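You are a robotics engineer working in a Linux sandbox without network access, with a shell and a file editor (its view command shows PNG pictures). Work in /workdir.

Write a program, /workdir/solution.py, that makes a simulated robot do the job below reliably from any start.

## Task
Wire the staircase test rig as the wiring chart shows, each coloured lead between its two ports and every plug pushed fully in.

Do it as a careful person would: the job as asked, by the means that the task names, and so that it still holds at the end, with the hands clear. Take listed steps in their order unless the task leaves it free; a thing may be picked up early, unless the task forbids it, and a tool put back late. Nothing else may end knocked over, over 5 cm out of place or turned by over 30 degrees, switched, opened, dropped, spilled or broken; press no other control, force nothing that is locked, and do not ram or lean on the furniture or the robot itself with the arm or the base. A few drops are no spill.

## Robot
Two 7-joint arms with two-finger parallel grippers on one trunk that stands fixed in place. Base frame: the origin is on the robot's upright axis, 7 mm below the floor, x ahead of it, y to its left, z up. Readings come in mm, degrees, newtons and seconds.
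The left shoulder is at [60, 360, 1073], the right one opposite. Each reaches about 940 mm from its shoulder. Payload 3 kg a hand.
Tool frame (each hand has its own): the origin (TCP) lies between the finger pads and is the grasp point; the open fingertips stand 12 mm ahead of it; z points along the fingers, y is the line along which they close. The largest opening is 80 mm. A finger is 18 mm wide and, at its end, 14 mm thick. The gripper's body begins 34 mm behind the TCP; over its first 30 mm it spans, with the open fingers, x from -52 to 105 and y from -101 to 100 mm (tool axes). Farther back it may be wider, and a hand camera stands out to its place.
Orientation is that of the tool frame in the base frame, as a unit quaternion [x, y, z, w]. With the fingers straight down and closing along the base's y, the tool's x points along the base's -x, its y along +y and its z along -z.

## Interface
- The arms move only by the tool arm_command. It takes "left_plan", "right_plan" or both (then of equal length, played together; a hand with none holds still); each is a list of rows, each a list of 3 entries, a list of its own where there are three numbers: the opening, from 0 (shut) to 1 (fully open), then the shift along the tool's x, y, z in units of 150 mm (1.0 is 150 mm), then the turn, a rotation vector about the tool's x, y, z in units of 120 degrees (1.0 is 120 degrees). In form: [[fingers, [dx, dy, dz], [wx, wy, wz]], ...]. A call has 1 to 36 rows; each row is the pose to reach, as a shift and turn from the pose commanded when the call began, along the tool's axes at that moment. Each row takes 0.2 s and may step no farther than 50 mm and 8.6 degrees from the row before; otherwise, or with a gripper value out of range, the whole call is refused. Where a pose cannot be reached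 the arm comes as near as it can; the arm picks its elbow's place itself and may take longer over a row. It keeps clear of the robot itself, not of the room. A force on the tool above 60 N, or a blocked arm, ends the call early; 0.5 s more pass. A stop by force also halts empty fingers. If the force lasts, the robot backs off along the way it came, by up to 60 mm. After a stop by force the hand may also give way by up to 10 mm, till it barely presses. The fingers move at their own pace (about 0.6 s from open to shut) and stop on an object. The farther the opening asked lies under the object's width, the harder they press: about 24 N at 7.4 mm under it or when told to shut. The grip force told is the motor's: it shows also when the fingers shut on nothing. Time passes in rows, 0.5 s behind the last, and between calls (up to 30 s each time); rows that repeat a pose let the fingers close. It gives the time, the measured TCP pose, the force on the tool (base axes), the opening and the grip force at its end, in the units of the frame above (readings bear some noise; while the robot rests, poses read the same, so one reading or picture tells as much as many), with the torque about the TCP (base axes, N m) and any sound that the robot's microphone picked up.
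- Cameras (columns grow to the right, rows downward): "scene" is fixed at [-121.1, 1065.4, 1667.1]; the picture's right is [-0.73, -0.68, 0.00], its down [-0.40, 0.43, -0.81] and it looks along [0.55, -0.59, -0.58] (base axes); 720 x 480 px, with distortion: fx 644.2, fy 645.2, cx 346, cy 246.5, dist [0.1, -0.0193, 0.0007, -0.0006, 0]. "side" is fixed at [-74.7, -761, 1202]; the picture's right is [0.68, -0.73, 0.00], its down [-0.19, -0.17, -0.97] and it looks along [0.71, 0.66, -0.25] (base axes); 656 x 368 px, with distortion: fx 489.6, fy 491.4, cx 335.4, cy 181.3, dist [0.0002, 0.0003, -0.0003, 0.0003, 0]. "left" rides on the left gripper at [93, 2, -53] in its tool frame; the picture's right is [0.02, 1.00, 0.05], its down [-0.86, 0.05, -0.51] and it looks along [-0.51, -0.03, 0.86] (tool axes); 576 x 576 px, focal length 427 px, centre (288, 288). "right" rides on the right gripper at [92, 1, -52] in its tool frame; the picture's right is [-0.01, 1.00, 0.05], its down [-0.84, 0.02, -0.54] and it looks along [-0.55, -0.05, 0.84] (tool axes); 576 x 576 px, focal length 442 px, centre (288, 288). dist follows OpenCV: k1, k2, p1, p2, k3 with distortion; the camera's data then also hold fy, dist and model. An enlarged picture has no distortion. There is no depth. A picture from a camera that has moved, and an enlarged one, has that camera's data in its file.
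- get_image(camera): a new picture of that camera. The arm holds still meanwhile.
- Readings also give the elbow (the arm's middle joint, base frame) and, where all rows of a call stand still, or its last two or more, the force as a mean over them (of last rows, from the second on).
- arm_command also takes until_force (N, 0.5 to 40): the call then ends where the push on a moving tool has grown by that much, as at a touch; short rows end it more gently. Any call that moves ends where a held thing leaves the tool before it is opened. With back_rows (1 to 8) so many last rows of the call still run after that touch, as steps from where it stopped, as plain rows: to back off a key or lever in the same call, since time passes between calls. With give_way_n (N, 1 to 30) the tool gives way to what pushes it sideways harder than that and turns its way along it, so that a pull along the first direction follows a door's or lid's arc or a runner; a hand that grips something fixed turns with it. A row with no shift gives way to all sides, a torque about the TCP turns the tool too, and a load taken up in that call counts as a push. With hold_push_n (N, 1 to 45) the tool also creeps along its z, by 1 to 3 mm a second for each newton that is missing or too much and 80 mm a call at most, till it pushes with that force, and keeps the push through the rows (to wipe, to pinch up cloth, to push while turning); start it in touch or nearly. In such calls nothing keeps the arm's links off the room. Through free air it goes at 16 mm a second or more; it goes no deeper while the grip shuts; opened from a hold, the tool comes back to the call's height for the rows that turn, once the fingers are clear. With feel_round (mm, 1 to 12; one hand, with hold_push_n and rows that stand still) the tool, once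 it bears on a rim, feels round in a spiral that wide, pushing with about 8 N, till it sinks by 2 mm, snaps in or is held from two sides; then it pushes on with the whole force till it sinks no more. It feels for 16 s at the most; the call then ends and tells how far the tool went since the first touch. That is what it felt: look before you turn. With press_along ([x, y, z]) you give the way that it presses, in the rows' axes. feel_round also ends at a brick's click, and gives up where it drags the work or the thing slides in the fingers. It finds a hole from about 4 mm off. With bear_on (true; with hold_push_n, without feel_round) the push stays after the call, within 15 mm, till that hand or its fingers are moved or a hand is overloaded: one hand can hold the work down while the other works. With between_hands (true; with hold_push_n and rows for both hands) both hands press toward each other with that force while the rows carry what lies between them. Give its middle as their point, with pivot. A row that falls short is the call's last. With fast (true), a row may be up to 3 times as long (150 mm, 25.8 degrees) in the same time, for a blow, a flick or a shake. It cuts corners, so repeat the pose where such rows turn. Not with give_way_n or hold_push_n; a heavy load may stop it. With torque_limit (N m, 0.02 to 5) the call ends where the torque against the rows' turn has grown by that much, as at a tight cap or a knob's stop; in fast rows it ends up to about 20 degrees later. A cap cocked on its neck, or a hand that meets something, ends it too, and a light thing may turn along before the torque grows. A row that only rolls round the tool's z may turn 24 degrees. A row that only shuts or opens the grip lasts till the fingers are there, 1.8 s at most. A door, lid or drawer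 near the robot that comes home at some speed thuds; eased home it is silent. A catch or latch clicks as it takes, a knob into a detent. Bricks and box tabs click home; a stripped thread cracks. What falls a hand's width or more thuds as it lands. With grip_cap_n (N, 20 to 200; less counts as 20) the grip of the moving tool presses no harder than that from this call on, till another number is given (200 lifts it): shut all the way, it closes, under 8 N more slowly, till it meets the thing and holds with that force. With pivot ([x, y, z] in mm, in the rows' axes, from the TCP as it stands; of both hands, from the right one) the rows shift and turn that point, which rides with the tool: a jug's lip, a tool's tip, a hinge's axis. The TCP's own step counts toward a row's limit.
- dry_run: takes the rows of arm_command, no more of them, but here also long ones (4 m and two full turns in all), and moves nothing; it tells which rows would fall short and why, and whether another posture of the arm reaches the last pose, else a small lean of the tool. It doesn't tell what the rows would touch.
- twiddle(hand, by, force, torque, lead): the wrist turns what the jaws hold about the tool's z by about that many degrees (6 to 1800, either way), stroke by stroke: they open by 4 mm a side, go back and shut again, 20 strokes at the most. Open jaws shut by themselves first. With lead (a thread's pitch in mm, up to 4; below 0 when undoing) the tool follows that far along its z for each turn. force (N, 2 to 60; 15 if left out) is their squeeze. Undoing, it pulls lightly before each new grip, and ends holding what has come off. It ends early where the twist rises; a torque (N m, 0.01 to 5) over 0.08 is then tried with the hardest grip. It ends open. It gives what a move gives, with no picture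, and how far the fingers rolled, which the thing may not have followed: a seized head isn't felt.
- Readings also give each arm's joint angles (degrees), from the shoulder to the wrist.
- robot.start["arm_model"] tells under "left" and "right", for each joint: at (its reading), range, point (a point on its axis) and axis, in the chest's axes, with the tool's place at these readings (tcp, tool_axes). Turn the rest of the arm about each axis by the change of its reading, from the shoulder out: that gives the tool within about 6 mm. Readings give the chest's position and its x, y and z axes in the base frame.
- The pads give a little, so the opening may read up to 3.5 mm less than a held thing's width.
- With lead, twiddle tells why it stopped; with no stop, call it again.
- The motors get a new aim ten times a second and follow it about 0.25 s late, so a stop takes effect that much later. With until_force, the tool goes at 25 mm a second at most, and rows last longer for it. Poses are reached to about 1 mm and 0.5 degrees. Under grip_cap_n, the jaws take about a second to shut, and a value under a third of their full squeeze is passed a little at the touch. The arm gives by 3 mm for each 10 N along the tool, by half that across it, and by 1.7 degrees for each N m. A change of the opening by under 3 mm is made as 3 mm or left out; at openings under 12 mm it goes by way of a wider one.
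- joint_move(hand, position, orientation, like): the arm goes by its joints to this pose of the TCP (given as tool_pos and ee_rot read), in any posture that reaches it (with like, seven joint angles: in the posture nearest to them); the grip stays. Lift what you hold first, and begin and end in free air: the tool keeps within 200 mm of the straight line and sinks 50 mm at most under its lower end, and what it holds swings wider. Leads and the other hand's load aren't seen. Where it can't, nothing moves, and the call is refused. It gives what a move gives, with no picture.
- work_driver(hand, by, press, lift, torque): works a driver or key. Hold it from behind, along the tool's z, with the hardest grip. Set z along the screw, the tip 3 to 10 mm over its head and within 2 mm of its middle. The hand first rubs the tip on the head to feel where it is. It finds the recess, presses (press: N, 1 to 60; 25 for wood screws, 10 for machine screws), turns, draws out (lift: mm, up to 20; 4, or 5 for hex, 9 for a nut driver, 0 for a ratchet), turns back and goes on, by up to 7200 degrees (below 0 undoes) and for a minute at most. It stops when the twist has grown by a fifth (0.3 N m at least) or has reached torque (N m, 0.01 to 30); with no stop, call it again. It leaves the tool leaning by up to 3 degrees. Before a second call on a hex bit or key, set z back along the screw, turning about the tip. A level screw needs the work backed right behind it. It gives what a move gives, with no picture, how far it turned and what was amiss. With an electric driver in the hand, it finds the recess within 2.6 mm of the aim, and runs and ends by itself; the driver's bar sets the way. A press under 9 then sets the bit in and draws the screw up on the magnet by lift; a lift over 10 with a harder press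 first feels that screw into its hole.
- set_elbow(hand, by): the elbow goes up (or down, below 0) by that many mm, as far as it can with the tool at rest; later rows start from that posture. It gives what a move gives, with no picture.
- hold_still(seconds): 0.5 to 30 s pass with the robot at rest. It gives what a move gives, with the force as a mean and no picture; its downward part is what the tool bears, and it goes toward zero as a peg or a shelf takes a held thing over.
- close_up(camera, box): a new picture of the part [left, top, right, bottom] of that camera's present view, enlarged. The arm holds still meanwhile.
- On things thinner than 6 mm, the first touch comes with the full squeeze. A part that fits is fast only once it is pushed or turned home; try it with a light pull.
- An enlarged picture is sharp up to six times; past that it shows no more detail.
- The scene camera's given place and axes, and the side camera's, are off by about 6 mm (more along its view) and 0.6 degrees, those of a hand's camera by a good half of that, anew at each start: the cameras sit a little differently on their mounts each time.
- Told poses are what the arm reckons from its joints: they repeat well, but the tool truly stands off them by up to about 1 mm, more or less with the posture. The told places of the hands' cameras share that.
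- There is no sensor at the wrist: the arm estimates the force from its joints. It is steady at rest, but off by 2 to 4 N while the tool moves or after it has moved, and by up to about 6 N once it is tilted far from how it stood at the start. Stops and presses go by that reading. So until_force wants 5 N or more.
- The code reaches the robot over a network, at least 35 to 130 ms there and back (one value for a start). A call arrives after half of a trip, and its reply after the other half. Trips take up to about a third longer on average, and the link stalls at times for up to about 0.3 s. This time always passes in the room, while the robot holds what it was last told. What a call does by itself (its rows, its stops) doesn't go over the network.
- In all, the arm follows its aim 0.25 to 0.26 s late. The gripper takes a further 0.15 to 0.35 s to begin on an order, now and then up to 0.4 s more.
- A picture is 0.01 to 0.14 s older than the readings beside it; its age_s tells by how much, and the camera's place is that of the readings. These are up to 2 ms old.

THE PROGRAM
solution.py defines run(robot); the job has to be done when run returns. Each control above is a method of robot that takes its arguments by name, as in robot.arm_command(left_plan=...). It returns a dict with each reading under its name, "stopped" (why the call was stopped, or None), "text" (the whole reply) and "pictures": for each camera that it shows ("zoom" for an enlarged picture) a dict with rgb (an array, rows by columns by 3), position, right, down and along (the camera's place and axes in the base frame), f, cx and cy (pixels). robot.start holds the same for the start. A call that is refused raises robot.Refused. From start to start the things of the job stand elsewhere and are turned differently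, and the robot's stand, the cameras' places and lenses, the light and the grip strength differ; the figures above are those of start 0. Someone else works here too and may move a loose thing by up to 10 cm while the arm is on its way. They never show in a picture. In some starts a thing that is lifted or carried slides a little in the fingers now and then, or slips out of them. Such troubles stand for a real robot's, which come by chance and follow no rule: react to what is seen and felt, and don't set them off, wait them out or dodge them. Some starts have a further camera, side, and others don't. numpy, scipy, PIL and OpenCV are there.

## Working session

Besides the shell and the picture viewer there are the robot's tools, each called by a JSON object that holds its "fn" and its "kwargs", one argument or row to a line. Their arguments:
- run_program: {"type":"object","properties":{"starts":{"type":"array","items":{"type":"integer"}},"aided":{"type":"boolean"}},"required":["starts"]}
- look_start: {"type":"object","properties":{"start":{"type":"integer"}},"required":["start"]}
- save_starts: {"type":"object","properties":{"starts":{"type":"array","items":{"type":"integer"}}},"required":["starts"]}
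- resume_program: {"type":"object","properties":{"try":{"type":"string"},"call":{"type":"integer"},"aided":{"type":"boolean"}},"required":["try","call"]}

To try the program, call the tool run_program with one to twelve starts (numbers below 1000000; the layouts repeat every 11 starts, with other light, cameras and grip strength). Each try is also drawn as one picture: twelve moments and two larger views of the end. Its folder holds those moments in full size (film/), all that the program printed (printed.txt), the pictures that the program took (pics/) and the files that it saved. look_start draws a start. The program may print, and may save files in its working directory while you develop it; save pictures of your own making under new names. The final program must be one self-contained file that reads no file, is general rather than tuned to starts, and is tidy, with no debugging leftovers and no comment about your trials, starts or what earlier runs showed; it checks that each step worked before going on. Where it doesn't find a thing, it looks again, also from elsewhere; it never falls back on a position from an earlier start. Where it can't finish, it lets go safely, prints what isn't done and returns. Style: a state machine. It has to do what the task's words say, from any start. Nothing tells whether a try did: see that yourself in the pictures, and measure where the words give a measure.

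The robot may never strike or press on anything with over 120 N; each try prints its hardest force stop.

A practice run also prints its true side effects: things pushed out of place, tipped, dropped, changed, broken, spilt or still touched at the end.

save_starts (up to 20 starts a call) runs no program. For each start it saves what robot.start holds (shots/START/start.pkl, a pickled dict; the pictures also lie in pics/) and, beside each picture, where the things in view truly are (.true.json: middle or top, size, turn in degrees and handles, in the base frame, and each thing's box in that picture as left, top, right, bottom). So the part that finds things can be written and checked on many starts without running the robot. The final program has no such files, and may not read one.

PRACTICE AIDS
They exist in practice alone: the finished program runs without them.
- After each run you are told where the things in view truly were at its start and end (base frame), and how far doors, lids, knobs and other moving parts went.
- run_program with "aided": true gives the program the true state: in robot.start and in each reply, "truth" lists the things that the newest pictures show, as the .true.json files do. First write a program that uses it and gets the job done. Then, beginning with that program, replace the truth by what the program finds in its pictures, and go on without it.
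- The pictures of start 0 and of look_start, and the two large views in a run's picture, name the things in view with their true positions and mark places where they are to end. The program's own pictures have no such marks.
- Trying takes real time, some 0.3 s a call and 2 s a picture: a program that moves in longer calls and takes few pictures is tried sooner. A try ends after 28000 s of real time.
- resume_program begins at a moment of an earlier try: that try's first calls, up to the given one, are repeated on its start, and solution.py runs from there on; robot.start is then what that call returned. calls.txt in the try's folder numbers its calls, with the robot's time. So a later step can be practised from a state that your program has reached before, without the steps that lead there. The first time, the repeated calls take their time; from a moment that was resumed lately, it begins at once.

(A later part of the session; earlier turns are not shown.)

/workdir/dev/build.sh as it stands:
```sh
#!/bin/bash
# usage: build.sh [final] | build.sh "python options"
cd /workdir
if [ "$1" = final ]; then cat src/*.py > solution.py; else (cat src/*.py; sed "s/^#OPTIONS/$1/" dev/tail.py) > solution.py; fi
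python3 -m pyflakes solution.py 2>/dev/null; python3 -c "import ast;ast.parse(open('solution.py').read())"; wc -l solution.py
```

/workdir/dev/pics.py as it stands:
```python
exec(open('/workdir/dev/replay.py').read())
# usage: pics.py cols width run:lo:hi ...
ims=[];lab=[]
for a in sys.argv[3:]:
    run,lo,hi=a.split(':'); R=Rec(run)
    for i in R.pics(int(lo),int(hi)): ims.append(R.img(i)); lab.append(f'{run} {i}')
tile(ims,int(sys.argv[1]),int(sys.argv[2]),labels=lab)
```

{"fn": "resume_program", "kwargs": {
  "try": "038_start14302",
  "call": 518
}}

```text
start 14302: the program ran to its end; ended at 1111 s after 9 calls; force stops 0; side effects: sr blue b is still touched; picture: runs/055_start14302/film.png
truly, at the start (base frame, mm): brown test lead middle [666.0, 186.0, 742.0]; brown plug middle [764.0, 132.0, 746.0], turned -130.0 degrees; brown plug middle [735.0, 99.0, 746.0], turned -130.0 degrees; black test lead middle [707.0, 365.0, 742.0]; black plug middle [815.0, 337.0, 746.0], turned -116.0 degrees; black plug middle [796.0, 298.0, 746.0], turned -116.0 degrees; yellow test lead middle [803.0, 214.0, 742.0]; yellow plug middle [911.0, 185.0, 746.0], turned -117.0 degrees; yellow plug middle [891.0, 145.0, 746.0], turned -117.0 degrees; red test lead middle [776.0, -513.0, 748.0]; red plug middle [875.0, -464.0, 746.0], turned -75.0 degrees; red plug middle [887.0, -507.0, 746.0], turned -75.0 degrees; blue test lead middle [701.0, -462.0, 742.0]; blue plug middle [797.0, -519.0, 746.0], turned -132.0 degrees; blue plug middle [768.0, -552.0, 746.0], turned -132.0 degrees; right test rig rocker middle [751.0, -230.0, 819.0], turned to -6.0 degrees (shut -6.0, open 6.0)
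truly, at the end (base frame, mm): brown test lead middle [616.0, -65.0, 759.0]; brown plug middle [707.0, -95.0, 768.0], turned -97.0 degrees; brown plug middle [713.0, -43.0, 768.0], turned -97.0 degrees; black test lead middle [632.0, -66.0, 760.0]; black plug middle [696.0, -184.0, 768.0], turned -97.0 degrees; black plug middle [723.0, 33.0, 768.0], turned -96.0 degrees; yellow test lead middle [618.0, -98.0, 775.0]; yellow plug middle [692.0, -223.0, 768.0], turned -97.0 degrees; yellow plug middle [718.0, -5.0, 768.0], turned -96.0 degrees; red test lead middle [564.0, -393.0, 760.0]; red plug middle [596.0, -537.0, 746.0], turned 2.0 degrees; red plug middle [681.0, -313.0, 768.0], turned -97.0 degrees; blue test lead middle [564.0, -452.0, 751.0]; blue plug middle [533.0, -624.0, 746.0], turned 151.0 degrees
truly, parts that move: right test rig rocker turns from -6 (shut) to 6 (open) degrees: -6 at the start, -6 to -6 on the way, -6 at the end; left test rig rocker turns from -6 (shut) to 6 (open) degrees: -6 at the start, -6 to -6 on the way, -6 at the end
```

```bash
cd /workdir && for r in runs/05[45]_*; do echo $r; grep -v "^ *$" $r/printed.txt | cut -c1-200; done
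```

```text
runs/054_start241117
[51 1001s] experiment 
opening 16.9 [-24.21082616  18.02888615  -0.13433945]
9 16.6 [-0.1  1.5 -0.1]
-9 15.1 [-0.5  2.5  0. ]
9 16.2 [-0.5  0.3 -0.6]
-9 15.1 [-0.2  2.3 -0.6]
real 19
runs/055_start14302
[51 1101s] experiment 
opening 15.1 [-117.28243649   17.96353784   -0.16468529]
9 16.2 [ 0.6  0.  -0.3]
-9 16.2 [ 0.3 -0.3  0.2]
9 11.5 [ 2.6 -1.9  0.8]
real 13
```

```bash
cd /workdir && dev/build.sh "DEV_CLOCK=2600; DEV_TROUBLES=10" && rm -rf tmp/src_056 && cp -r src tmp/src_056 && df -h /workdir | tail -1
```

```text
1783 solution.py
/dev/vda        252G   13G   69G  16% /
```

{"fn": "run_program", "kwargs": {
  "starts": [114,115,116,117,118,119,120,121,122,123,124,125]
}}

```text
start 114: the program ran to its end; ended at 1013 s after 473 calls; force stops 0; side effects: none; picture: runs/056_start114/film.png
truly, at the start (base frame, mm): brown test lead middle [744.0, 121.0, 739.0]; brown plug middle [851.0, 153.0, 743.0], turned -85.0 degrees; brown plug middle [855.0, 109.0, 743.0], turned -85.0 degrees; black test lead middle [656.0, 345.0, 739.0]; black plug middle [766.0, 366.0, 743.0], turned -90.0 degrees; black plug middle [765.0, 322.0, 743.0], turned -90.0 degrees; yellow test lead middle [738.0, 241.0, 739.0]; yellow plug middle [849.0, 248.0, 743.0], turned -98.0 degrees; yellow plug middle [843.0, 204.0, 743.0], turned -98.0 degrees; red test lead middle [800.0, -494.0, 742.0]; red plug middle [902.0, -449.0, 743.0], turned -82.0 degrees; red plug middle [909.0, -493.0, 743.0], turned -82.0 degrees; blue test lead middle [652.0, -474.0, 739.0]; blue plug middle [762.0, -459.0, 743.0], turned -94.0 degrees; blue plug middle [759.0, -503.0, 743.0], turned -94.0 degrees; left test rig rocker middle [776.0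, -1.0, 815.0], turned to -6.0 degrees (shut -6.0, open 6.0)
truly, at the end (base frame, mm): brown test lead middle [611.0, -34.0, 752.0]; brown plug middle [708.0, -85.0, 766.0], turned -95.0 degrees; brown plug middle [713.0, -34.0, 765.0], turned -95.0 degrees; black test lead middle [636.0, -60.0, 756.0]; black plug middle [700.0, -175.0, 765.0], turned -96.0 degrees; black plug middle [720.0, 42.0, 765.0], turned -95.0 degrees; yellow test lead middle [623.0, -94.0, 756.0]; yellow plug middle [697.0, -213.0, 765.0], turned -95.0 degrees; yellow plug middle [716.0, 4.0, 765.0], turned -95.0 degrees; red test lead middle [590.0, -275.0, 752.0]; red plug middle [689.0, -303.0, 765.0], turned -95.0 degrees; red plug middle [693.0, -251.0, 765.0], turned -95.0 degrees; blue test lead middle [612.0, -226.0, 759.0]; blue plug middle [685.0, -341.0, 765.0], turned -96.0 degrees; blue plug middle [705.0, -123.0, 765.0], turned -95.0 degrees
truly, parts that move: left test rig rocker turns from -6 (shut) to 6 (open) degrees: -6 at the start, -6 to -6 on the way, -6 at the end; right test rig rocker turns from -6 (shut) to 6 (open) degrees: -6 at the start, -6 to -6 on the way, -6 at the end

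start 115: the program ran to its end; ended at 1070 s after 487 calls; force stops 0; side effects: none; picture: runs/056_start115/film.png
truly, at the start (base frame, mm): brown test lead middle [742.0, 97.0, 738.0]; brown plug middle [854.0, 102.0, 742.0], turned -99.0 degrees; brown plug middle [848.0, 58.0, 742.0], turned -99.0 degrees; black test lead middle [742.0, 213.0, 738.0]; black plug middle [849.0, 259.0, 742.0], turned -74.0 degrees; black plug middle [841.0, 238.0, 742.0], turned -63.0 degrees; yellow test lead middle [798.0, 156.0, 738.0]; yellow plug middle [909.0, 167.0, 742.0], turned -92.0 degrees; yellow plug middle [905.0, 124.0, 742.0], turned -100.0 degrees; red test lead middle [780.0, -454.0, 739.0]; red plug middle [890.0, -451.0, 742.0], turned -130.0 degrees; red plug middle [861.0, -485.0, 742.0], turned -130.0 degrees; blue test lead middle [547.0, -678.0, 738.0]; blue plug middle [644.0, -621.0, 742.0], turned -71.0 degrees; blue plug middle [658.0, -663.0, 742.0], turned -71.0 degrees; right test rig rocker middle [728.0, -283.0, 815.0], turned to -6.0 degrees (shut -6.0, open 6.0)
truly, at the end (base frame, mm): brown test lead middle [588.0, -109.0, 749.0]; brown plug middle [687.0, -145.0, 764.0], turned -98.0 degrees; brown plug middle [695.0, -94.0, 764.0], turned -98.0 degrees; black test lead middle [618.0, -125.0, 748.0]; black plug middle [706.0, -17.0, 764.0], turned -98.0 degrees; black plug middle [674.0, -236.0, 764.0], turned -98.0 degrees; yellow test lead middle [601.0, -151.0, 762.0]; yellow plug middle [668.0, -274.0, 764.0], turned -99.0 degrees; yellow plug middle [700.0, -56.0, 764.0], turned -98.0 degrees; red test lead middle [559.0, -320.0, 750.0]; red plug middle [655.0, -364.0, 764.0], turned -99.0 degrees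; red plug middle [662.0, -312.0, 764.0], turned -98.0 degrees; blue test lead middle [586.0, -282.0, 758.0]; blue plug middle [649.0, -402.0, 764.0], turned -99.0 degrees; blue plug middle [681.0, -184.0, 764.0], turned -98.0 degrees; right test rig rocker middle [728.0, -283.0, 815.0], turned to -6.0 degrees (shut -6.0, open 6.0)
truly, parts that move: right test rig rocker turns from -6 (shut) to 6 (open) degrees: -6 at the start, -6 to -6 on the way, -6 at the end; left test rig rocker turns from -6 (shut) to 6 (open) degrees: -6 at the start, -6 to -6 on the way, -6 at the end

start 116: the program ran to its end; ended at 932 s after 438 calls; force stops 0; side effects: none; picture: runs/056_start116/film.png
truly, at the start (base frame, mm): brown test lead middle [647.0, 180.0, 734.0]; brown plug middle [729.0, 255.0, 737.0], turned -59.0 degrees; brown plug middle [752.0, 217.0, 737.0], turned -59.0 degrees; black test lead middle [624.0, 446.0, 734.0]; black plug middle [734.0, 456.0, 737.0], turned -96.0 degrees; black plug middle [729.0, 412.0, 737.0], turned -96.0 degrees; yellow test lead middle [762.0, 284.0, 734.0]; yellow plug middle [856.0, 320.0, 737.0], turned -64.0 degrees; yellow plug middle [875.0, 280.0, 737.0], turned -64.0 degrees; red test lead middle [663.0, -282.0, 734.0]; red plug middle [762.0, -331.0, 737.0], turned -128.0 degrees; red plug middle [735.0, -365.0, 737.0], turned -128.0 degrees; blue test lead middle [779.0, -437.0, 734.0]; blue plug middle [888.0, -460.0, 737.0], turned -113.0 degrees; blue plug middle [870.0, -500.0, 737.0], turned -113.0 degrees; left test rig rocker middle [774.0, 79.0, 807.0], turned to -6.0 degrees (shut -6.0, open 6.0)
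truly, at the end (base frame, mm): brown test lead middle [616.0, 33.0, 743.0]; brown plug middle [716.0, -8.0, 759.0], turned -90.0 degrees; brown plug middle [716.0, 42.0, 759.0], turned -90.0 degrees; black test lead middle [640.0, 10.0, 750.0]; black plug middle [716.0, -95.0, 759.0], turned -90.0 degrees; black plug middle [716.0, 116.0, 759.0], turned -89.0 degrees; yellow test lead middle [629.0, -23.0, 752.0]; yellow plug middle [716.0, -132.0, 759.0], turned -90.0 degrees; yellow plug middle [716.0, 79.0, 759.0], turned -90.0 degrees; red test lead middle [623.0, -182.0, 751.0]; red plug middle [716.0, -220.0, 759.0], turned -90.0 degrees; red plug middle [716.0, -170.0, 759.0], turned -90.0 degrees; blue test lead middle [626.0, -156.0, 766.0]; blue plug middle [716.0, -256.0, 759.0], turned -91.0 degrees; blue plug middle [716.0, -45.0, 759.0], turned -90.0 degrees
truly, parts that move: left test rig rocker turns from -6 (shut) to 6 (open) degrees: -6 at the start, -6 to -6 on the way, -6 at the end; right test rig rocker turns from -6 (shut) to 6 (open) degrees: -6 at the start, -6 to -6 on the way, -6 at the end

start 117: the program ran to its end; ended at 951 s after 415 calls; force stops 0; side effects: none; picture: runs/056_start117/film.png
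truly, at the start (base frame, mm): brown test lead middle [642.0, 171.0, 737.0]; brown plug middle [750.0, 200.0, 741.0], turned -86.0 degrees; brown plug middle [753.0, 156.0, 741.0], turned -86.0 degrees; black test lead middle [626.0, 398.0, 737.0]; black plug middle [737.0, 407.0, 741.0], turned -97.0 degrees; black plug middle [732.0, 363.0, 741.0], turned -97.0 degrees; yellow test lead middle [626.0, 248.0, 737.0]; yellow plug middle [733.0, 280.0, 741.0], turned -85.0 degrees; yellow plug middle [737.0, 236.0, 741.0], turned -85.0 degrees; red test lead middle [786.0, -370.0, 737.0]; red plug middle [880.0, -304.0, 741.0], turned -81.0 degrees; red plug middle [887.0, -348.0, 741.0], turned -81.0 degrees; blue test lead middle [681.0, -523.0, 737.0]; blue plug middle [793.0, -531.0, 741.0], turned -105.0 degrees; blue plug middle [782.0, -574.0, 741.0], turned -105.0 degrees; right test rig rocker middle [760.0, -181.0, 815.0], turned to -6.0 degrees (shut -6.0, open 6.0)
truly, at the end (base frame, mm): brown test lead middle [599.0, -7.0, 750.0]; brown plug middle [701.0, -49.0, 764.0], turned -91.0 degrees; brown plug middle [702.0, 4.0, 764.0], turned -91.0 degrees; black test lead middle [621.0, -27.0, 756.0]; black plug middle [700.0, -141.0, 764.0], turned -91.0 degrees; black plug middle [703.0, 83.0, 764.0], turned -90.0 degrees; yellow test lead middle [620.0, -67.0, 755.0]; yellow plug middle [699.0, -180.0, 764.0], turned -91.0 degrees; yellow plug middle [702.0, 43.0, 764.0], turned -90.0 degrees; red test lead middle [596.0, -247.0, 750.0]; red plug middle [698.0, -272.0, 764.0], turned -91.0 degrees; red plug middle [699.0, -219.0, 764.0], turned -91.0 degrees; blue test lead middle [616.0, -199.0, 757.0]; blue plug middle [697.0, -312.0, 764.0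], turned -91.0 degrees; blue plug middle [700.0, -88.0, 764.0], turned -91.0 degrees
truly, parts that move: right test rig rocker turns from -6 (shut) to 6 (open) degrees: -6 at the start, -6 to -6 on the way, -6 at the end; left test rig rocker turns from -6 (shut) to 6 (open) degrees: -6 at the start, -6 to -6 on the way, -6 at the end

start 118: the program ran to its end; ended at 1059 s after 481 calls; force stops 0; side effects: none; picture: runs/056_start118/film.png
truly, at the start (base frame, mm): brown test lead middle [797.0, 155.0, 736.0]; brown plug middle [904.0, 176.0, 739.0], turned -85.0 degrees; brown plug middle [907.0, 132.0, 739.0], turned -85.0 degrees; black test lead middle [817.0, 218.0, 736.0]; black plug middle [918.0, 262.0, 739.0], turned -78.0 degrees; black plug middle [928.0, 219.0, 739.0], turned -78.0 degrees; yellow test lead middle [703.0, 285.0, 736.0]; yellow plug middle [808.0, 319.0, 739.0], turned -83.0 degrees; yellow plug middle [813.0, 276.0, 739.0], turned -83.0 degrees; red test lead middle [778.0, -448.0, 736.0]; red plug middle [855.0, -369.0, 739.0], turned -57.0 degrees; red plug middle [881.0, -406.0, 739.0], turned -55.0 degrees; blue test lead middle [704.0, -495.0, 748.0]; blue plug middle [805.0, -530.0, 739.0], turned 159.0 degrees; blue plug middle [780.0, -574.0, 739.0], turned -66.0 degrees; right test rig rocker middle [758.0, -167.0, 809.0], turned to -6.0 degrees (shut -6.0, open 6.0)
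truly, at the end (base frame, mm): brown test lead middle [604.0, -3.0, 746.0]; brown plug middle [705.0, -41.0, 761.0], turned -93.0 degrees; brown plug middle [707.0, 9.0, 761.0], turned -92.0 degrees; black test lead middle [617.0, -19.0, 760.0]; black plug middle [702.0, -128.0, 761.0], turned -93.0 degrees; black plug middle [711.0, 82.0, 761.0], turned -92.0 degrees; yellow test lead middle [623.0, -54.0, 752.0]; yellow plug middle [700.0, -165.0, 761.0], turned -93.0 degrees; yellow plug middle [709.0, 45.0, 761.0], turned -92.0 degrees; red test lead middle [601.0, -249.0, 748.0]; red plug middle [696.0, -251.0, 761.0], turned -93.0 degrees; red plug middle [698.0, -202.0, 761.0], turned -92.0 degrees; blue test lead middle [625.0, -178.0, 753.0]; blue plug middle [695.0, -288.0, 761.0], turned -89.0 degrees; blue plug middle [704.0, -78.0, 761.0], turned -92.0 degrees
truly, parts that move: right test rig rocker turns from -6 (shut) to 6 (open) degrees: -6 at the start, -6 to -6 on the way, -6 at the end; left test rig rocker turns from -6 (shut) to 6 (open) degrees: -6 at the start, -6 to -6 on the way, -6 at the end

start 119: the program ran to its end; ended at 1136 s after 526 calls; force stops 0; side effects: none; picture: runs/056_start119/film.png
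truly, at the start (base frame, mm): brown test lead middle [819.0, 203.0, 738.0]; brown plug middle [927.0, 181.0, 741.0], turned -113.0 degrees; brown plug middle [913.0, 140.0, 741.0], turned -113.0 degrees; black test lead middle [810.0, 396.0, 738.0]; black plug middle [921.0, 393.0, 741.0], turned -103.0 degrees; black plug middle [912.0, 351.0, 741.0], turned -103.0 degrees; yellow test lead middle [788.0, 239.0, 739.0]; yellow plug middle [880.0, 296.0, 741.0], turned -75.0 degrees; yellow plug middle [901.0, 253.0, 741.0], turned -71.0 degrees; red test lead middle [687.0, -384.0, 738.0]; red plug middle [797.0, -371.0, 741.0], turned -95.0 degrees; red plug middle [793.0, -415.0, 741.0], turned -95.0 degrees; blue test lead middle [757.0, -567.0, 738.0]; blue plug middle [850.0, -506.0, 741.0], turned -68.0 degrees; blue plug middle [866.0, -546.0, 741.0], turned -68.0 degrees; right test rig rocker middle [807.0, -161.0, 813.0], turned to -6.0 degrees (shut -6.0, open 6.0)
truly, at the end (base frame, mm): brown test lead middle [643.0, -5.0, 749.0]; brown plug middle [746.0, -34.0, 764.0], turned -89.0 degrees; brown plug middle [745.0, 17.0, 764.0], turned -89.0 degrees; black test lead middle [661.0, -15.0, 763.0]; black plug middle [747.0, -123.0, 763.0], turned -89.0 degrees; black plug middle [744.0, 93.0, 764.0], turned -89.0 degrees; yellow test lead middle [663.0, -53.0, 756.0]; yellow plug middle [748.0, -161.0, 763.0], turned -90.0 degrees; yellow plug middle [745.0, 55.0, 763.0], turned -89.0 degrees; red test lead middle [656.0, -213.0, 755.0]; red plug middle [749.0, -251.0, 763.0], turned -89.0 degrees; red plug middle [749.0, -199.0, 764.0], turned -89.0 degrees; blue test lead middle [658.0, -186.0, 770.0]; blue plug middle [750.0, -288.0,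 764.0], turned -90.0 degrees; blue plug middle [747.0, -72.0, 763.0], turned -89.0 degrees
truly, parts that move: right test rig rocker turns from -6 (shut) to 6 (open) degrees: -6 at the start, -6 to -6 on the way, -6 at the end; left test rig rocker turns from -6 (shut) to 6 (open) degrees: -6 at the start, -6 to -6 on the way, -6 at the end

start 120: the program ran to its end; ended at 907 s after 425 calls; force stops 0; side effects: none; picture: runs/056_start120/film.png
truly, at the start (base frame, mm): brown test lead middle [728.0, 293.0, 739.0]; brown plug middle [839.0, 289.0, 743.0], turned -103.0 degrees; brown plug middle [829.0, 246.0, 743.0], turned -103.0 degrees; black test lead middle [668.0, 507.0, 739.0]; black plug middle [777.0, 531.0, 743.0], turned -89.0 degrees; black plug middle [778.0, 487.0, 743.0], turned -89.0 degrees; yellow test lead middle [594.0, 364.0, 739.0]; yellow plug middle [698.0, 402.0, 743.0], turned -81.0 degrees; yellow plug middle [705.0, 358.0, 743.0], turned -81.0 degrees; red test lead middle [754.0, -283.0, 739.0]; red plug middle [865.0, -283.0, 743.0], turned -102.0 degrees; red plug middle [856.0, -326.0, 743.0], turned -102.0 degrees; blue test lead middle [647.0, -455.0, 739.0]; blue plug middle [746.0, -404.0, 743.0], turned -74.0 degrees; blue plug middle [758.0, -446.0, 743.0], turned -74.0 degrees; right test rig rocker middle [775.0, -72.0, 815.0], turned to -6.0 degrees (shut -6.0, open 6.0)
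truly, at the end (base frame, mm): brown test lead middle [600.0, 90.0, 752.0]; brown plug middle [703.0, 51.0, 765.0], turned -84.0 degrees; brown plug middle [698.0, 102.0, 765.0], turned -84.0 degrees; black test lead middle [611.0, 58.0, 758.0]; black plug middle [711.0, -39.0, 765.0], turned -85.0 degrees; black plug middle [691.0, 179.0, 765.0], turned -84.0 degrees; yellow test lead middle [625.0, 27.0, 756.0]; yellow plug middle [715.0, -77.0, 765.0], turned -85.0 degrees; yellow plug middle [694.0, 140.0, 765.0], turned -84.0 degrees; red test lead middle [620.0, -160.0, 753.0]; red plug middle [723.0, -167.0, 765.0], turned -85.0 degrees; red plug middle [719.0, -116.0, 766.0], turned -85.0 degrees; blue test lead middle [637.0, -104.0, 760.0]; blue plug middle [727.0, -205.0, 765.0], turned -85.0 degrees; blue plug middle [706.0, 13.0, 765.0], turned -85.0 degrees
truly, parts that move: right test rig rocker turns from -6 (shut) to 6 (open) degrees: -6 at the start, -6 to -6 on the way, -6 at the end; left test rig rocker turns from -6 (shut) to 6 (open) degrees: -6 at the start, -6 to -6 on the way, -6 at the end

start 121: the program ran to its end; ended at 945 s after 417 calls; force stops 0; side effects: none; picture: runs/056_start121/film.png
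truly, at the start (base frame, mm): brown test lead middle [562.0, 393.0, 750.0]; brown plug middle [673.0, 399.0, 754.0], turned -98.0 degrees; brown plug middle [667.0, 356.0, 754.0], turned -98.0 degrees; black test lead middle [612.0, 614.0, 750.0]; black plug middle [721.0, 587.0, 754.0], turned -115.0 degrees; black plug middle [702.0, 547.0, 754.0], turned -115.0 degrees; yellow test lead middle [770.0, 366.0, 750.0]; yellow plug middle [866.0, 413.0, 754.0], turned -68.0 degrees; yellow plug middle [883.0, 372.0, 754.0], turned -68.0 degrees; red test lead middle [716.0, -240.0, 750.0]; red plug middle [816.0, -192.0, 754.0], turned -76.0 degrees; red plug middle [827.0, -234.0, 754.0], turned -76.0 degrees; blue test lead middle [745.0, -309.0, 750.0]; blue plug middle [856.0, -296.0, 754.0], turned -95.0 degrees; blue plug middle [853.0, -340.0, 754.0], turned -95.0 degrees; left test rig rocker middle [738.0, 248.0, 826.0], turned to -6.0 degrees (shut -6.0, open 6.0)
truly, at the end (base frame, mm): brown test lead middle [591.0, 163.0, 761.0]; brown plug middle [699.0, 146.0, 776.0], turned -77.0 degrees; brown plug middle [688.0, 197.0, 776.0], turned -77.0 degrees; black test lead middle [624.0, 147.0, 767.0]; black plug middle [720.0, 58.0, 776.0], turned -77.0 degrees; black plug middle [670.0, 272.0, 776.0], turned -77.0 degrees; yellow test lead middle [621.0, 112.0, 769.0]; yellow plug middle [728.0, 20.0, 776.0], turned -77.0 degrees; yellow plug middle [679.0, 234.0, 776.0], turned -77.0 degrees; red test lead middle [645.0, -74.0, 763.0]; red plug middle [749.0, -68.0, 776.0], turned -77.0 degrees; red plug middle [737.0, -18.0, 776.0], turned -77.0 degrees; blue test lead middle [652.0, -18.0, 770.0]; blue plug middle [757.0, -106.0, 776.0],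 turned -77.0 degrees; blue plug middle [708.0, 108.0, 776.0], turned -77.0 degrees; left test rig rocker middle [738.0, 248.0, 826.0], turned to -6.0 degrees (shut -6.0, open 6.0)
truly, parts that move: left test rig rocker turns from -6 (shut) to 6 (open) degrees: -6 at the start, -6 to -6 on the way, -6 at the end; right test rig rocker turns from -6 (shut) to 6 (open) degrees: -6 at the start, -6 to -6 on the way, -6 at the end

start 122: the program ran to its end; ended at 1065 s after 482 calls; force stops 0; side effects: none; picture: runs/056_start122/film.png
truly, at the start (base frame, mm): brown test lead middle [769.0, 258.0, 749.0]; brown plug middle [861.0, 197.0, 751.0], turned -132.0 degrees; brown plug middle [846.0, 179.0, 751.0], turned -128.0 degrees; black test lead middle [665.0, 402.0, 747.0]; black plug middle [777.0, 409.0, 751.0], turned -98.0 degrees; black plug middle [771.0, 365.0, 751.0], turned -98.0 degrees; yellow test lead middle [775.0, 278.0, 749.0]; yellow plug middle [883.0, 302.0, 751.0], turned -87.0 degrees; yellow plug middle [883.0, 282.0, 751.0], turned -77.0 degrees; red test lead middle [822.0, -350.0, 747.0]; red plug middle [933.0, -334.0, 751.0], turned -117.0 degrees; red plug middle [913.0, -374.0, 751.0], turned -117.0 degrees; blue test lead middle [819.0, -434.0, 747.0]; blue plug middle [930.0, -433.0, 751.0], turned -101.0 degrees; blue plug middle [922.0, -476.0, 751.0], turned -101.0 degrees; right test rig rocker middle [791.0, -162.0, 823.0], turned to -6.0 degrees (shut -6.0, open 6.0)
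truly, at the end (base frame, mm): brown test lead middle [636.0, 15.0, 759.0]; brown plug middle [735.0, -32.0, 773.0], turned -92.0 degrees; brown plug middle [737.0, 20.0, 773.0], turned -92.0 degrees; black test lead middle [664.0, -12.0, 763.0]; black plug middle [732.0, -122.0, 773.0], turned -92.0 degrees; black plug middle [739.0, 96.0, 773.0], turned -91.0 degrees; yellow test lead middle [661.0, -59.0, 756.0]; yellow plug middle [738.0, 58.0, 773.0], turned -91.0 degrees; yellow plug middle [731.0, -160.0, 773.0], turned -92.0 degrees; red test lead middle [628.0, -211.0, 757.0]; red plug middle [728.0, -250.0, 773.0], turned -92.0 degrees; red plug middle [730.0, -199.0, 773.0], turned -92.0 degrees; blue test lead middle [643.0, -179.0, 772.0]; blue plug middle [727.0, -289.0, 773.0], turned -92.0 degrees; blue plug middle [734.0, -70.0, 773.0], turned -92.0 degrees
truly, parts that move: right test rig rocker turns from -6 (shut) to 6 (open) degrees: -6 at the start, -6 to -6 on the way, -6 at the end; left test rig rocker turns from -6 (shut) to 6 (open) degrees: -6 at the start, -6 to -6 on the way, -6 at the end

start 123: the program ran to its end; ended at 1106 s after 507 calls; force stops 0; side effects: none; picture: runs/056_start123/film.png
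truly, at the start (base frame, mm): brown test lead middle [666.0, 187.0, 742.0]; brown plug middle [764.0, 132.0, 746.0], turned -130.0 degrees; brown plug middle [735.0, 99.0, 746.0], turned -130.0 degrees; black test lead middle [707.0, 366.0, 742.0]; black plug middle [815.0, 337.0, 746.0], turned -116.0 degrees; black plug middle [795.0, 298.0, 746.0], turned -116.0 degrees; yellow test lead middle [803.0, 214.0, 742.0]; yellow plug middle [911.0, 185.0, 746.0], turned -117.0 degrees; yellow plug middle [891.0, 145.0, 746.0], turned -117.0 degrees; red test lead middle [777.0, -513.0, 748.0]; red plug middle [875.0, -464.0, 746.0], turned -75.0 degrees; red plug middle [887.0, -507.0, 746.0], turned -75.0 degrees; blue test lead middle [701.0, -462.0, 742.0]; blue plug middle [797.0, -519.0, 746.0], turned -132.0 degrees; blue plug middle [768.0, -552.0, 746.0], turned -132.0 degrees; right test rig rocker middle [751.0, -230.0, 819.0], turned to -6.0 degrees (shut -6.0, open 6.0)
truly, at the end (base frame, mm): brown test lead middle [616.0, -65.0, 759.0]; brown plug middle [707.0, -94.0, 768.0], turned -97.0 degrees; brown plug middle [713.0, -43.0, 768.0], turned -97.0 degrees; black test lead middle [633.0, -66.0, 760.0]; black plug middle [696.0, -184.0, 768.0], turned -97.0 degrees; black plug middle [723.0, 34.0, 768.0], turned -96.0 degrees; yellow test lead middle [618.0, -98.0, 773.0]; yellow plug middle [692.0, -222.0, 768.0], turned -98.0 degrees; yellow plug middle [718.0, -5.0, 768.0], turned -96.0 degrees; red test lead middle [584.0, -292.0, 756.0]; red plug middle [681.0, -313.0, 768.0], turned -97.0 degrees; red plug middle [687.0, -261.0, 768.0], turned -97.0 degrees; blue test lead middle [607.0, -233.0, 767.0]; blue plug middle [676.0, -351.0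, 768.0], turned -97.0 degrees; blue plug middle [702.0, -133.0, 768.0], turned -97.0 degrees
truly, parts that move: right test rig rocker turns from -6 (shut) to 6 (open) degrees: -6 at the start, -6 to -6 on the way, -6 at the end; left test rig rocker turns from -6 (shut) to 6 (open) degrees: -6 at the start, -6 to -6 on the way, -6 at the end

start 124: the program ran to its end; ended at 1013 s after 454 calls; force stops 0; side effects: none; picture: runs/056_start124/film.png
truly, at the start (base frame, mm): brown test lead middle [706.0, 162.0, 742.0]; brown plug middle [791.0, 233.0, 746.0], turned -61.0 degrees; brown plug middle [812.0, 195.0, 746.0], turned -62.0 degrees; black test lead middle [627.0, 449.0, 742.0]; black plug middle [731.0, 408.0, 746.0], turned -123.0 degrees; black plug middle [707.0, 372.0, 746.0], turned -123.0 degrees; yellow test lead middle [793.0, 256.0, 742.0]; yellow plug middle [882.0, 292.0, 746.0], turned -57.0 degrees; yellow plug middle [906.0, 255.0, 746.0], turned -57.0 degrees; red test lead middle [660.0, -390.0, 742.0]; red plug middle [759.0, -340.0, 746.0], turned -75.0 degrees; red plug middle [770.0, -383.0, 746.0], turned -75.0 degrees; blue test lead middle [782.0, -401.0, 742.0]; blue plug middle [893.0, -391.0, 746.0], turned -124.0 degrees; blue plug middle [869.0, -428.0, 746.0], turned -124.0 degrees; right test rig rocker middle [763.0, -142.0, 817.0], turned to -6.0 degrees (shut -6.0, open 6.0)
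truly, at the end (base frame, mm): brown test lead middle [603.0, 24.0, 754.0]; brown plug middle [705.0, -15.0, 768.0], turned -89.0 degrees; brown plug middle [705.0, 36.0, 768.0], turned -90.0 degrees; black test lead middle [625.0, 6.0, 759.0]; black plug middle [705.0, -103.0, 768.0], turned -91.0 degrees; black plug middle [705.0, 111.0, 768.0], turned -90.0 degrees; yellow test lead middle [625.0, -32.0, 771.0]; yellow plug middle [704.0, -141.0, 768.0], turned -90.0 degrees; yellow plug middle [705.0, 74.0, 768.0], turned -90.0 degrees; red test lead middle [605.0, -221.0, 754.0]; red plug middle [704.0, -230.0, 768.0], turned -90.0 degrees; red plug middle [704.0, -179.0, 768.0], turned -90.0 degrees; blue test lead middle [629.0, -157.0, 766.0]; blue plug middle [704.0, -268.0, 768.0], turned -91.0 degrees; blue plug middle [705.0, -53.0, 768.0], turned -90.0 degrees
truly, parts that move: right test rig rocker turns from -6 (shut) to 6 (open) degrees: -6 at the start, -6 to -6 on the way, -6 at the end; left test rig rocker turns from -6 (shut) to 6 (open) degrees: -6 at the start, -6 to -6 on the way, -6 at the end

start 125: the program ran to its end; ended at 1711 s after 701 calls; force stops 0; side effects: none; picture: runs/056_start125/film.png
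truly, at the start (base frame, mm): brown test lead middle [744.0, 121.0, 739.0]; brown plug middle [851.0, 153.0, 743.0], turned -85.0 degrees; brown plug middle [855.0, 109.0, 743.0], turned -85.0 degrees; black test lead middle [656.0, 345.0, 739.0]; black plug middle [766.0, 366.0, 743.0], turned -90.0 degrees; black plug middle [765.0, 322.0, 743.0], turned -90.0 degrees; yellow test lead middle [738.0, 241.0, 739.0]; yellow plug middle [849.0, 248.0, 743.0], turned -98.0 degrees; yellow plug middle [843.0, 204.0, 743.0], turned -98.0 degrees; red test lead middle [800.0, -494.0, 742.0]; red plug middle [902.0, -449.0, 743.0], turned -82.0 degrees; red plug middle [909.0, -493.0, 743.0], turned -82.0 degrees; blue test lead middle [652.0, -474.0, 739.0]; blue plug middle [762.0, -459.0, 743.0], turned -94.0 degrees; blue plug middle [759.0, -503.0, 743.0], turned -94.0 degrees; right test rig rocker middle [756.0, -218.0, 815.0], turned to -6.0 degrees (shut -6.0, open 6.0)
truly, at the end (base frame, mm): brown test lead middle [621.0, -38.0, 760.0]; brown plug middle [708.0, -85.0, 765.0], turned -95.0 degrees; brown plug middle [713.0, -34.0, 765.0], turned -95.0 degrees; black test lead middle [621.0, -57.0, 768.0]; black plug middle [700.0, -175.0, 765.0], turned -95.0 degrees; black plug middle [720.0, 42.0, 765.0], turned -94.0 degrees; yellow test lead middle [662.0, -70.0, 757.0]; yellow plug middle [716.0, 4.0, 765.0], turned -95.0 degrees; yellow plug middle [697.0, -213.0, 765.0], turned 85.0 degrees; red test lead middle [590.0, -273.0, 752.0]; red plug middle [689.0, -302.0, 765.0], turned -95.0 degrees; red plug middle [693.0, -251.0, 765.0], turned -95.0 degrees; blue test lead middle [613.0, -226.0, 759.0]; blue plug middle [685.0, -340.0, 765.0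], turned -96.0 degrees; blue plug middle [705.0, -123.0, 765.0], turned -95.0 degrees
truly, parts that move: right test rig rocker turns from -6 (shut) to 6 (open) degrees: -6 at the start, -6 to -6 on the way, -6 at the end; left test rig rocker turns from -6 (shut) to 6 (open) degrees: -6 at the start, -6 to -6 on the way, -6 at the end
```

```bash
cd /workdir; for r in runs/056_*; do echo "$r: $(grep -E 'TROUBLE|set_down|NO SNAP|take_again|pull_out|All leads|Not done|Trace|free ([0-9]|1[0-4])\.' $r/printed.txt | cut -c1-110 | tr '\n' ';')"; done; grep -E "touch_down|insert|TROUBLE|approach" runs/056_start125/printed.txt | cut -c1-120 | head -90
```

```text
runs/056_start114: All leads are in.;
runs/056_start115: All leads are in.;
runs/056_start116: All leads are in.;
runs/056_start117: All leads are in.;
runs/056_start118: All leads are in.;
runs/056_start119: [96 177s] pull_out ;All leads are in.;
runs/056_start120:   TROUBLE grip: the fingers closed to 0.0 mm | None;All leads are in.;
runs/056_start121: All leads are in.;
runs/056_start122: All leads are in.;
runs/056_start123: All leads are in.;
runs/056_start124: All leads are in.;
runs/056_start125:   TROUBLE grip: the fingers closed to 13.4 mm | None;  TROUBLE grip: the fingers closed to 14.1 mm | None;All leads are in.;
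[47 79s] approach black plug left [ -4. 478.] [ 1. 18.] op 26
[49 83s] touch_down black plug left [ -4. 475.] [-1. 18.] op 26
[62 118s] insert port 0 tilt 17.9 place [-16.7  -0.   12.5] free 15.0
[78 147s] approach black cord left [-77. 407.] [-101.    0.] op 26 -> [-142.  308.] -79
[80 152s] touch_down black cord left [-80. 405.] [-107.    0.] op 26 -> [-141.  308.] -84
[99 207s] approach black cord right [-146.  305.] [100.   0.] op 26 -> [-166.  341.] 92
[102 216s] touch_down black cord right [-148.  304.] [100.   0.] op 26 -> [-166.  341.] 95
[122 280s] approach black cord right [-148.  304.] [100.   0.] op 26 -> [-166.  341.] 95
[124 287s] approach black cord left [-165.  350.] [78.  0.] op 18 -> [-162.  248.] 79
[127 296s] touch_down black cord left [-163.  351.] [-94.   0.] op 18 -> [-158.  248.] -93
[147 356s] approach black cord right [-169.  207.] [77.  0.] op 13 -> [-172.  269.] 70
[150 364s] approach black cord left [-166.  219.] [54.  0.] op 19 -> [-170.  277.] 46
[153 375s] touch_down black cord left [-161.  237.] [-70. -40.] op 23 -> [-160.  293.] -78
[171 430s] approach black cord left [-161.  318.] [56.  0.] op 23 -> [-125.  289.] 35
[173 434s] touch_down black cord left [-160.  319.] [58.  0.] op 26 -> [-123.  288.] 37
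[193 487s] approach black cord left [-154.  248.] [15.  0.] op 26 -> [-164.  276.] 39
[195 490s] touch_down black cord left [-141.  260.] [59.  0.] op 23 -> [-160.  292.] 81
[214 543s] approach yellow cord left [-140.  261.] [-7.  0.] op 18 -> [-195.  450.] -85
[216 547s] touch_down yellow cord left [-148.  258.] [-43. -40.] op 18 -> [-225.  330.] -78
[233 585s] approach yellow plug left [-70. 303.] [-31.  18.] op 38
[235 590s] approach yellow plug left [-56. 407.] [ 7. 18.] op 26
[237 593s] touch_down yellow plug left [-55. 407.] [ 9. 18.] op 26
[249 625s] insert port 1 tilt 17.7 place [-16.3  -0.   12.6] free 15.0
[265 654s] approach yellow cord left [-102.  291.] [0. 0.] op 18 -> [-124.  288.] 64
[267 657s] touch_down yellow cord left [-101.  292.] [-7.  0.] op 18 -> [-126.  289.] 57
[287 712s] approach yellow plug right [-107.  316.] [49. 18.] op 26
[290 720s] touch_down yellow plug right [-105.  318.] [49. 18.] op 26
  TROUBLE grip: the fingers closed to 13.4 mm | None
[309 782s] approach yellow plug right [-105.  318.] [49. 13.] op 26
[311 788s] touch_down yellow plug right [-106.  318.] [49. 13.] op 26
  TROUBLE grip: the fingers closed to 14.1 mm | None
[330 850s] approach yellow plug right [-105.  317.] [64. 18.] op 31
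[332 856s] touch_down yellow plug right [-105.  318.] [64. 18.] op 31
[345 894s] insert port 6 tilt 15.0 place [-14.8   0.   13.4] free 15.0
[361 924s] approach brown cord left [-72. 263.] [-81.  25.] op 18 -> [-225.  510.] -126
[364 932s] touch_down brown cord left [-74. 259.] [-78.  25.] op 18 -> [-225.  510.] -125
[381 977s] approach brown plug left [-99. 381.] [-45.  18.] op 26
[383 980s] touch_down brown plug left [-101.  379.] [-45.  18.] op 26
[395 1013s] insert port 2 tilt 18.1 place [-17.9   0.   13.6] free 15.0
[411 1041s] approach brown plug right [-78. 339.] [51. 18.] op 26
[414 1050s] touch_down brown plug right [-80. 340.] [51. 18.] op 26
[427 1084s] insert port 3 tilt 18.8 place [-16.5  -0.   14.2] free 15.0
[443 1113s] approach blue cord right [-107. -333.] [-91.   0.] op 18 -> [-225. -360.] -87
[445 1118s] touch_down blue cord right [-109. -330.] [-96.   0.] op 18 -> [-225. -360.] -91
[462 1154s] approach blue plug right [ -58. -307.] [ 1. 18.] op 19
[464 1157s] approach red cord right [ -57. -383.] [94.  0.] op 26 -> [-135. -540.] 117
[466 1163s] touch_down red cord right [ -60. -378.] [-87.   0.] op 26 -> [-135. -540.] -61
[483 1206s] approach blue plug right [ -59. -307.] [ 3. 18.] op 26
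[485 1210s] touch_down blue plug right [ -58. -307.] [ 1. 18.] op 26
[497 1238s] insert port 9 tilt 16.8 place [-15.8  -0.   13.1] free 15.0
[513 1267s] approach blue plug right [ -48. -353.] [-33.  18.] op 26
[515 1270s] touch_down blue plug right [ -47. -351.] [-33.  18.] op 26
[528 1308s] insert port 4 tilt 18.1 place [-16.2  -0.   13.3] free 15.0
[544 1337s] approach red plug right [ -34. -399.] [35. 18.] op 26
[546 1340s] touch_down red plug right [ -32. -396.] [35. 18.] op 26
[558 1373s] insert port 8 tilt 18.0 place [-15.2  -0.   13. ] free 15.0
[574 1402s] approach red plug right [ -57. -367.] [-59.  18.] op 26
[577 1407s] touch_down red plug right [ -58. -367.] [-61.  18.] op 26
[589 1440s] insert port 7 tilt 18.1 place [-14.9   0.   13.1] free 15.0
[605 1468s] approach black cord left [-164.  138.] [43.  0.] op 26 -> [-85. 445.] 43
[610 1477s] approach black cord left [-162.  142.] [45.  0.] op 18 -> [-88. 466.] 45
[614 1483s] approach black cord left [-164.  137.] [48. 25.] op 15 -> [-88. 466.] 48
[618 1490s] approach black cord left [-161.  141.] [-135.    0.] op 15 -> [-88. 466.] -135
[620 1496s] touch_down black cord left [-166.  141.] [21.  0.] op 26 -> [-88. 466.] 21
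[639 1559s] approach black plug left [-65. 414.] [-3.  0.] op 26 -> [-86. 318.] 48
[641 1562s] touch_down black plug left [-65. 411.] [-3.  0.] op 26 -> [-86. 318.] 48
[664 1607s] approach black plug right [-79. 319.] [ 0. 18.] op 31
[667 1615s] touch_down black plug right [-78. 316.] [ 0. 18.] op 31
[680 1652s] insert port 5 tilt 15.8 place [-15.1   0.   11.4] free 15.0
```

```bash
cd /workdir && python3 dev/pics.py 7 270 056_start125:72:216; grep -E "touch_down" runs/056_start114/printed.txt | head -4
```

```text
[48 71s] touch_down black plug left [  1. 473.] [-1. 18.] op 26
[79 137s] touch_down black plug left [-25. 443.] [47.  0.] op 23 -> [-109.  340.] 57
[99 179s] touch_down black plug right [-110.  339.] [57. 18.] op 26
[132 253s] touch_down yellow plug left [ 89. 364.] [-7. 18.] op 26
```

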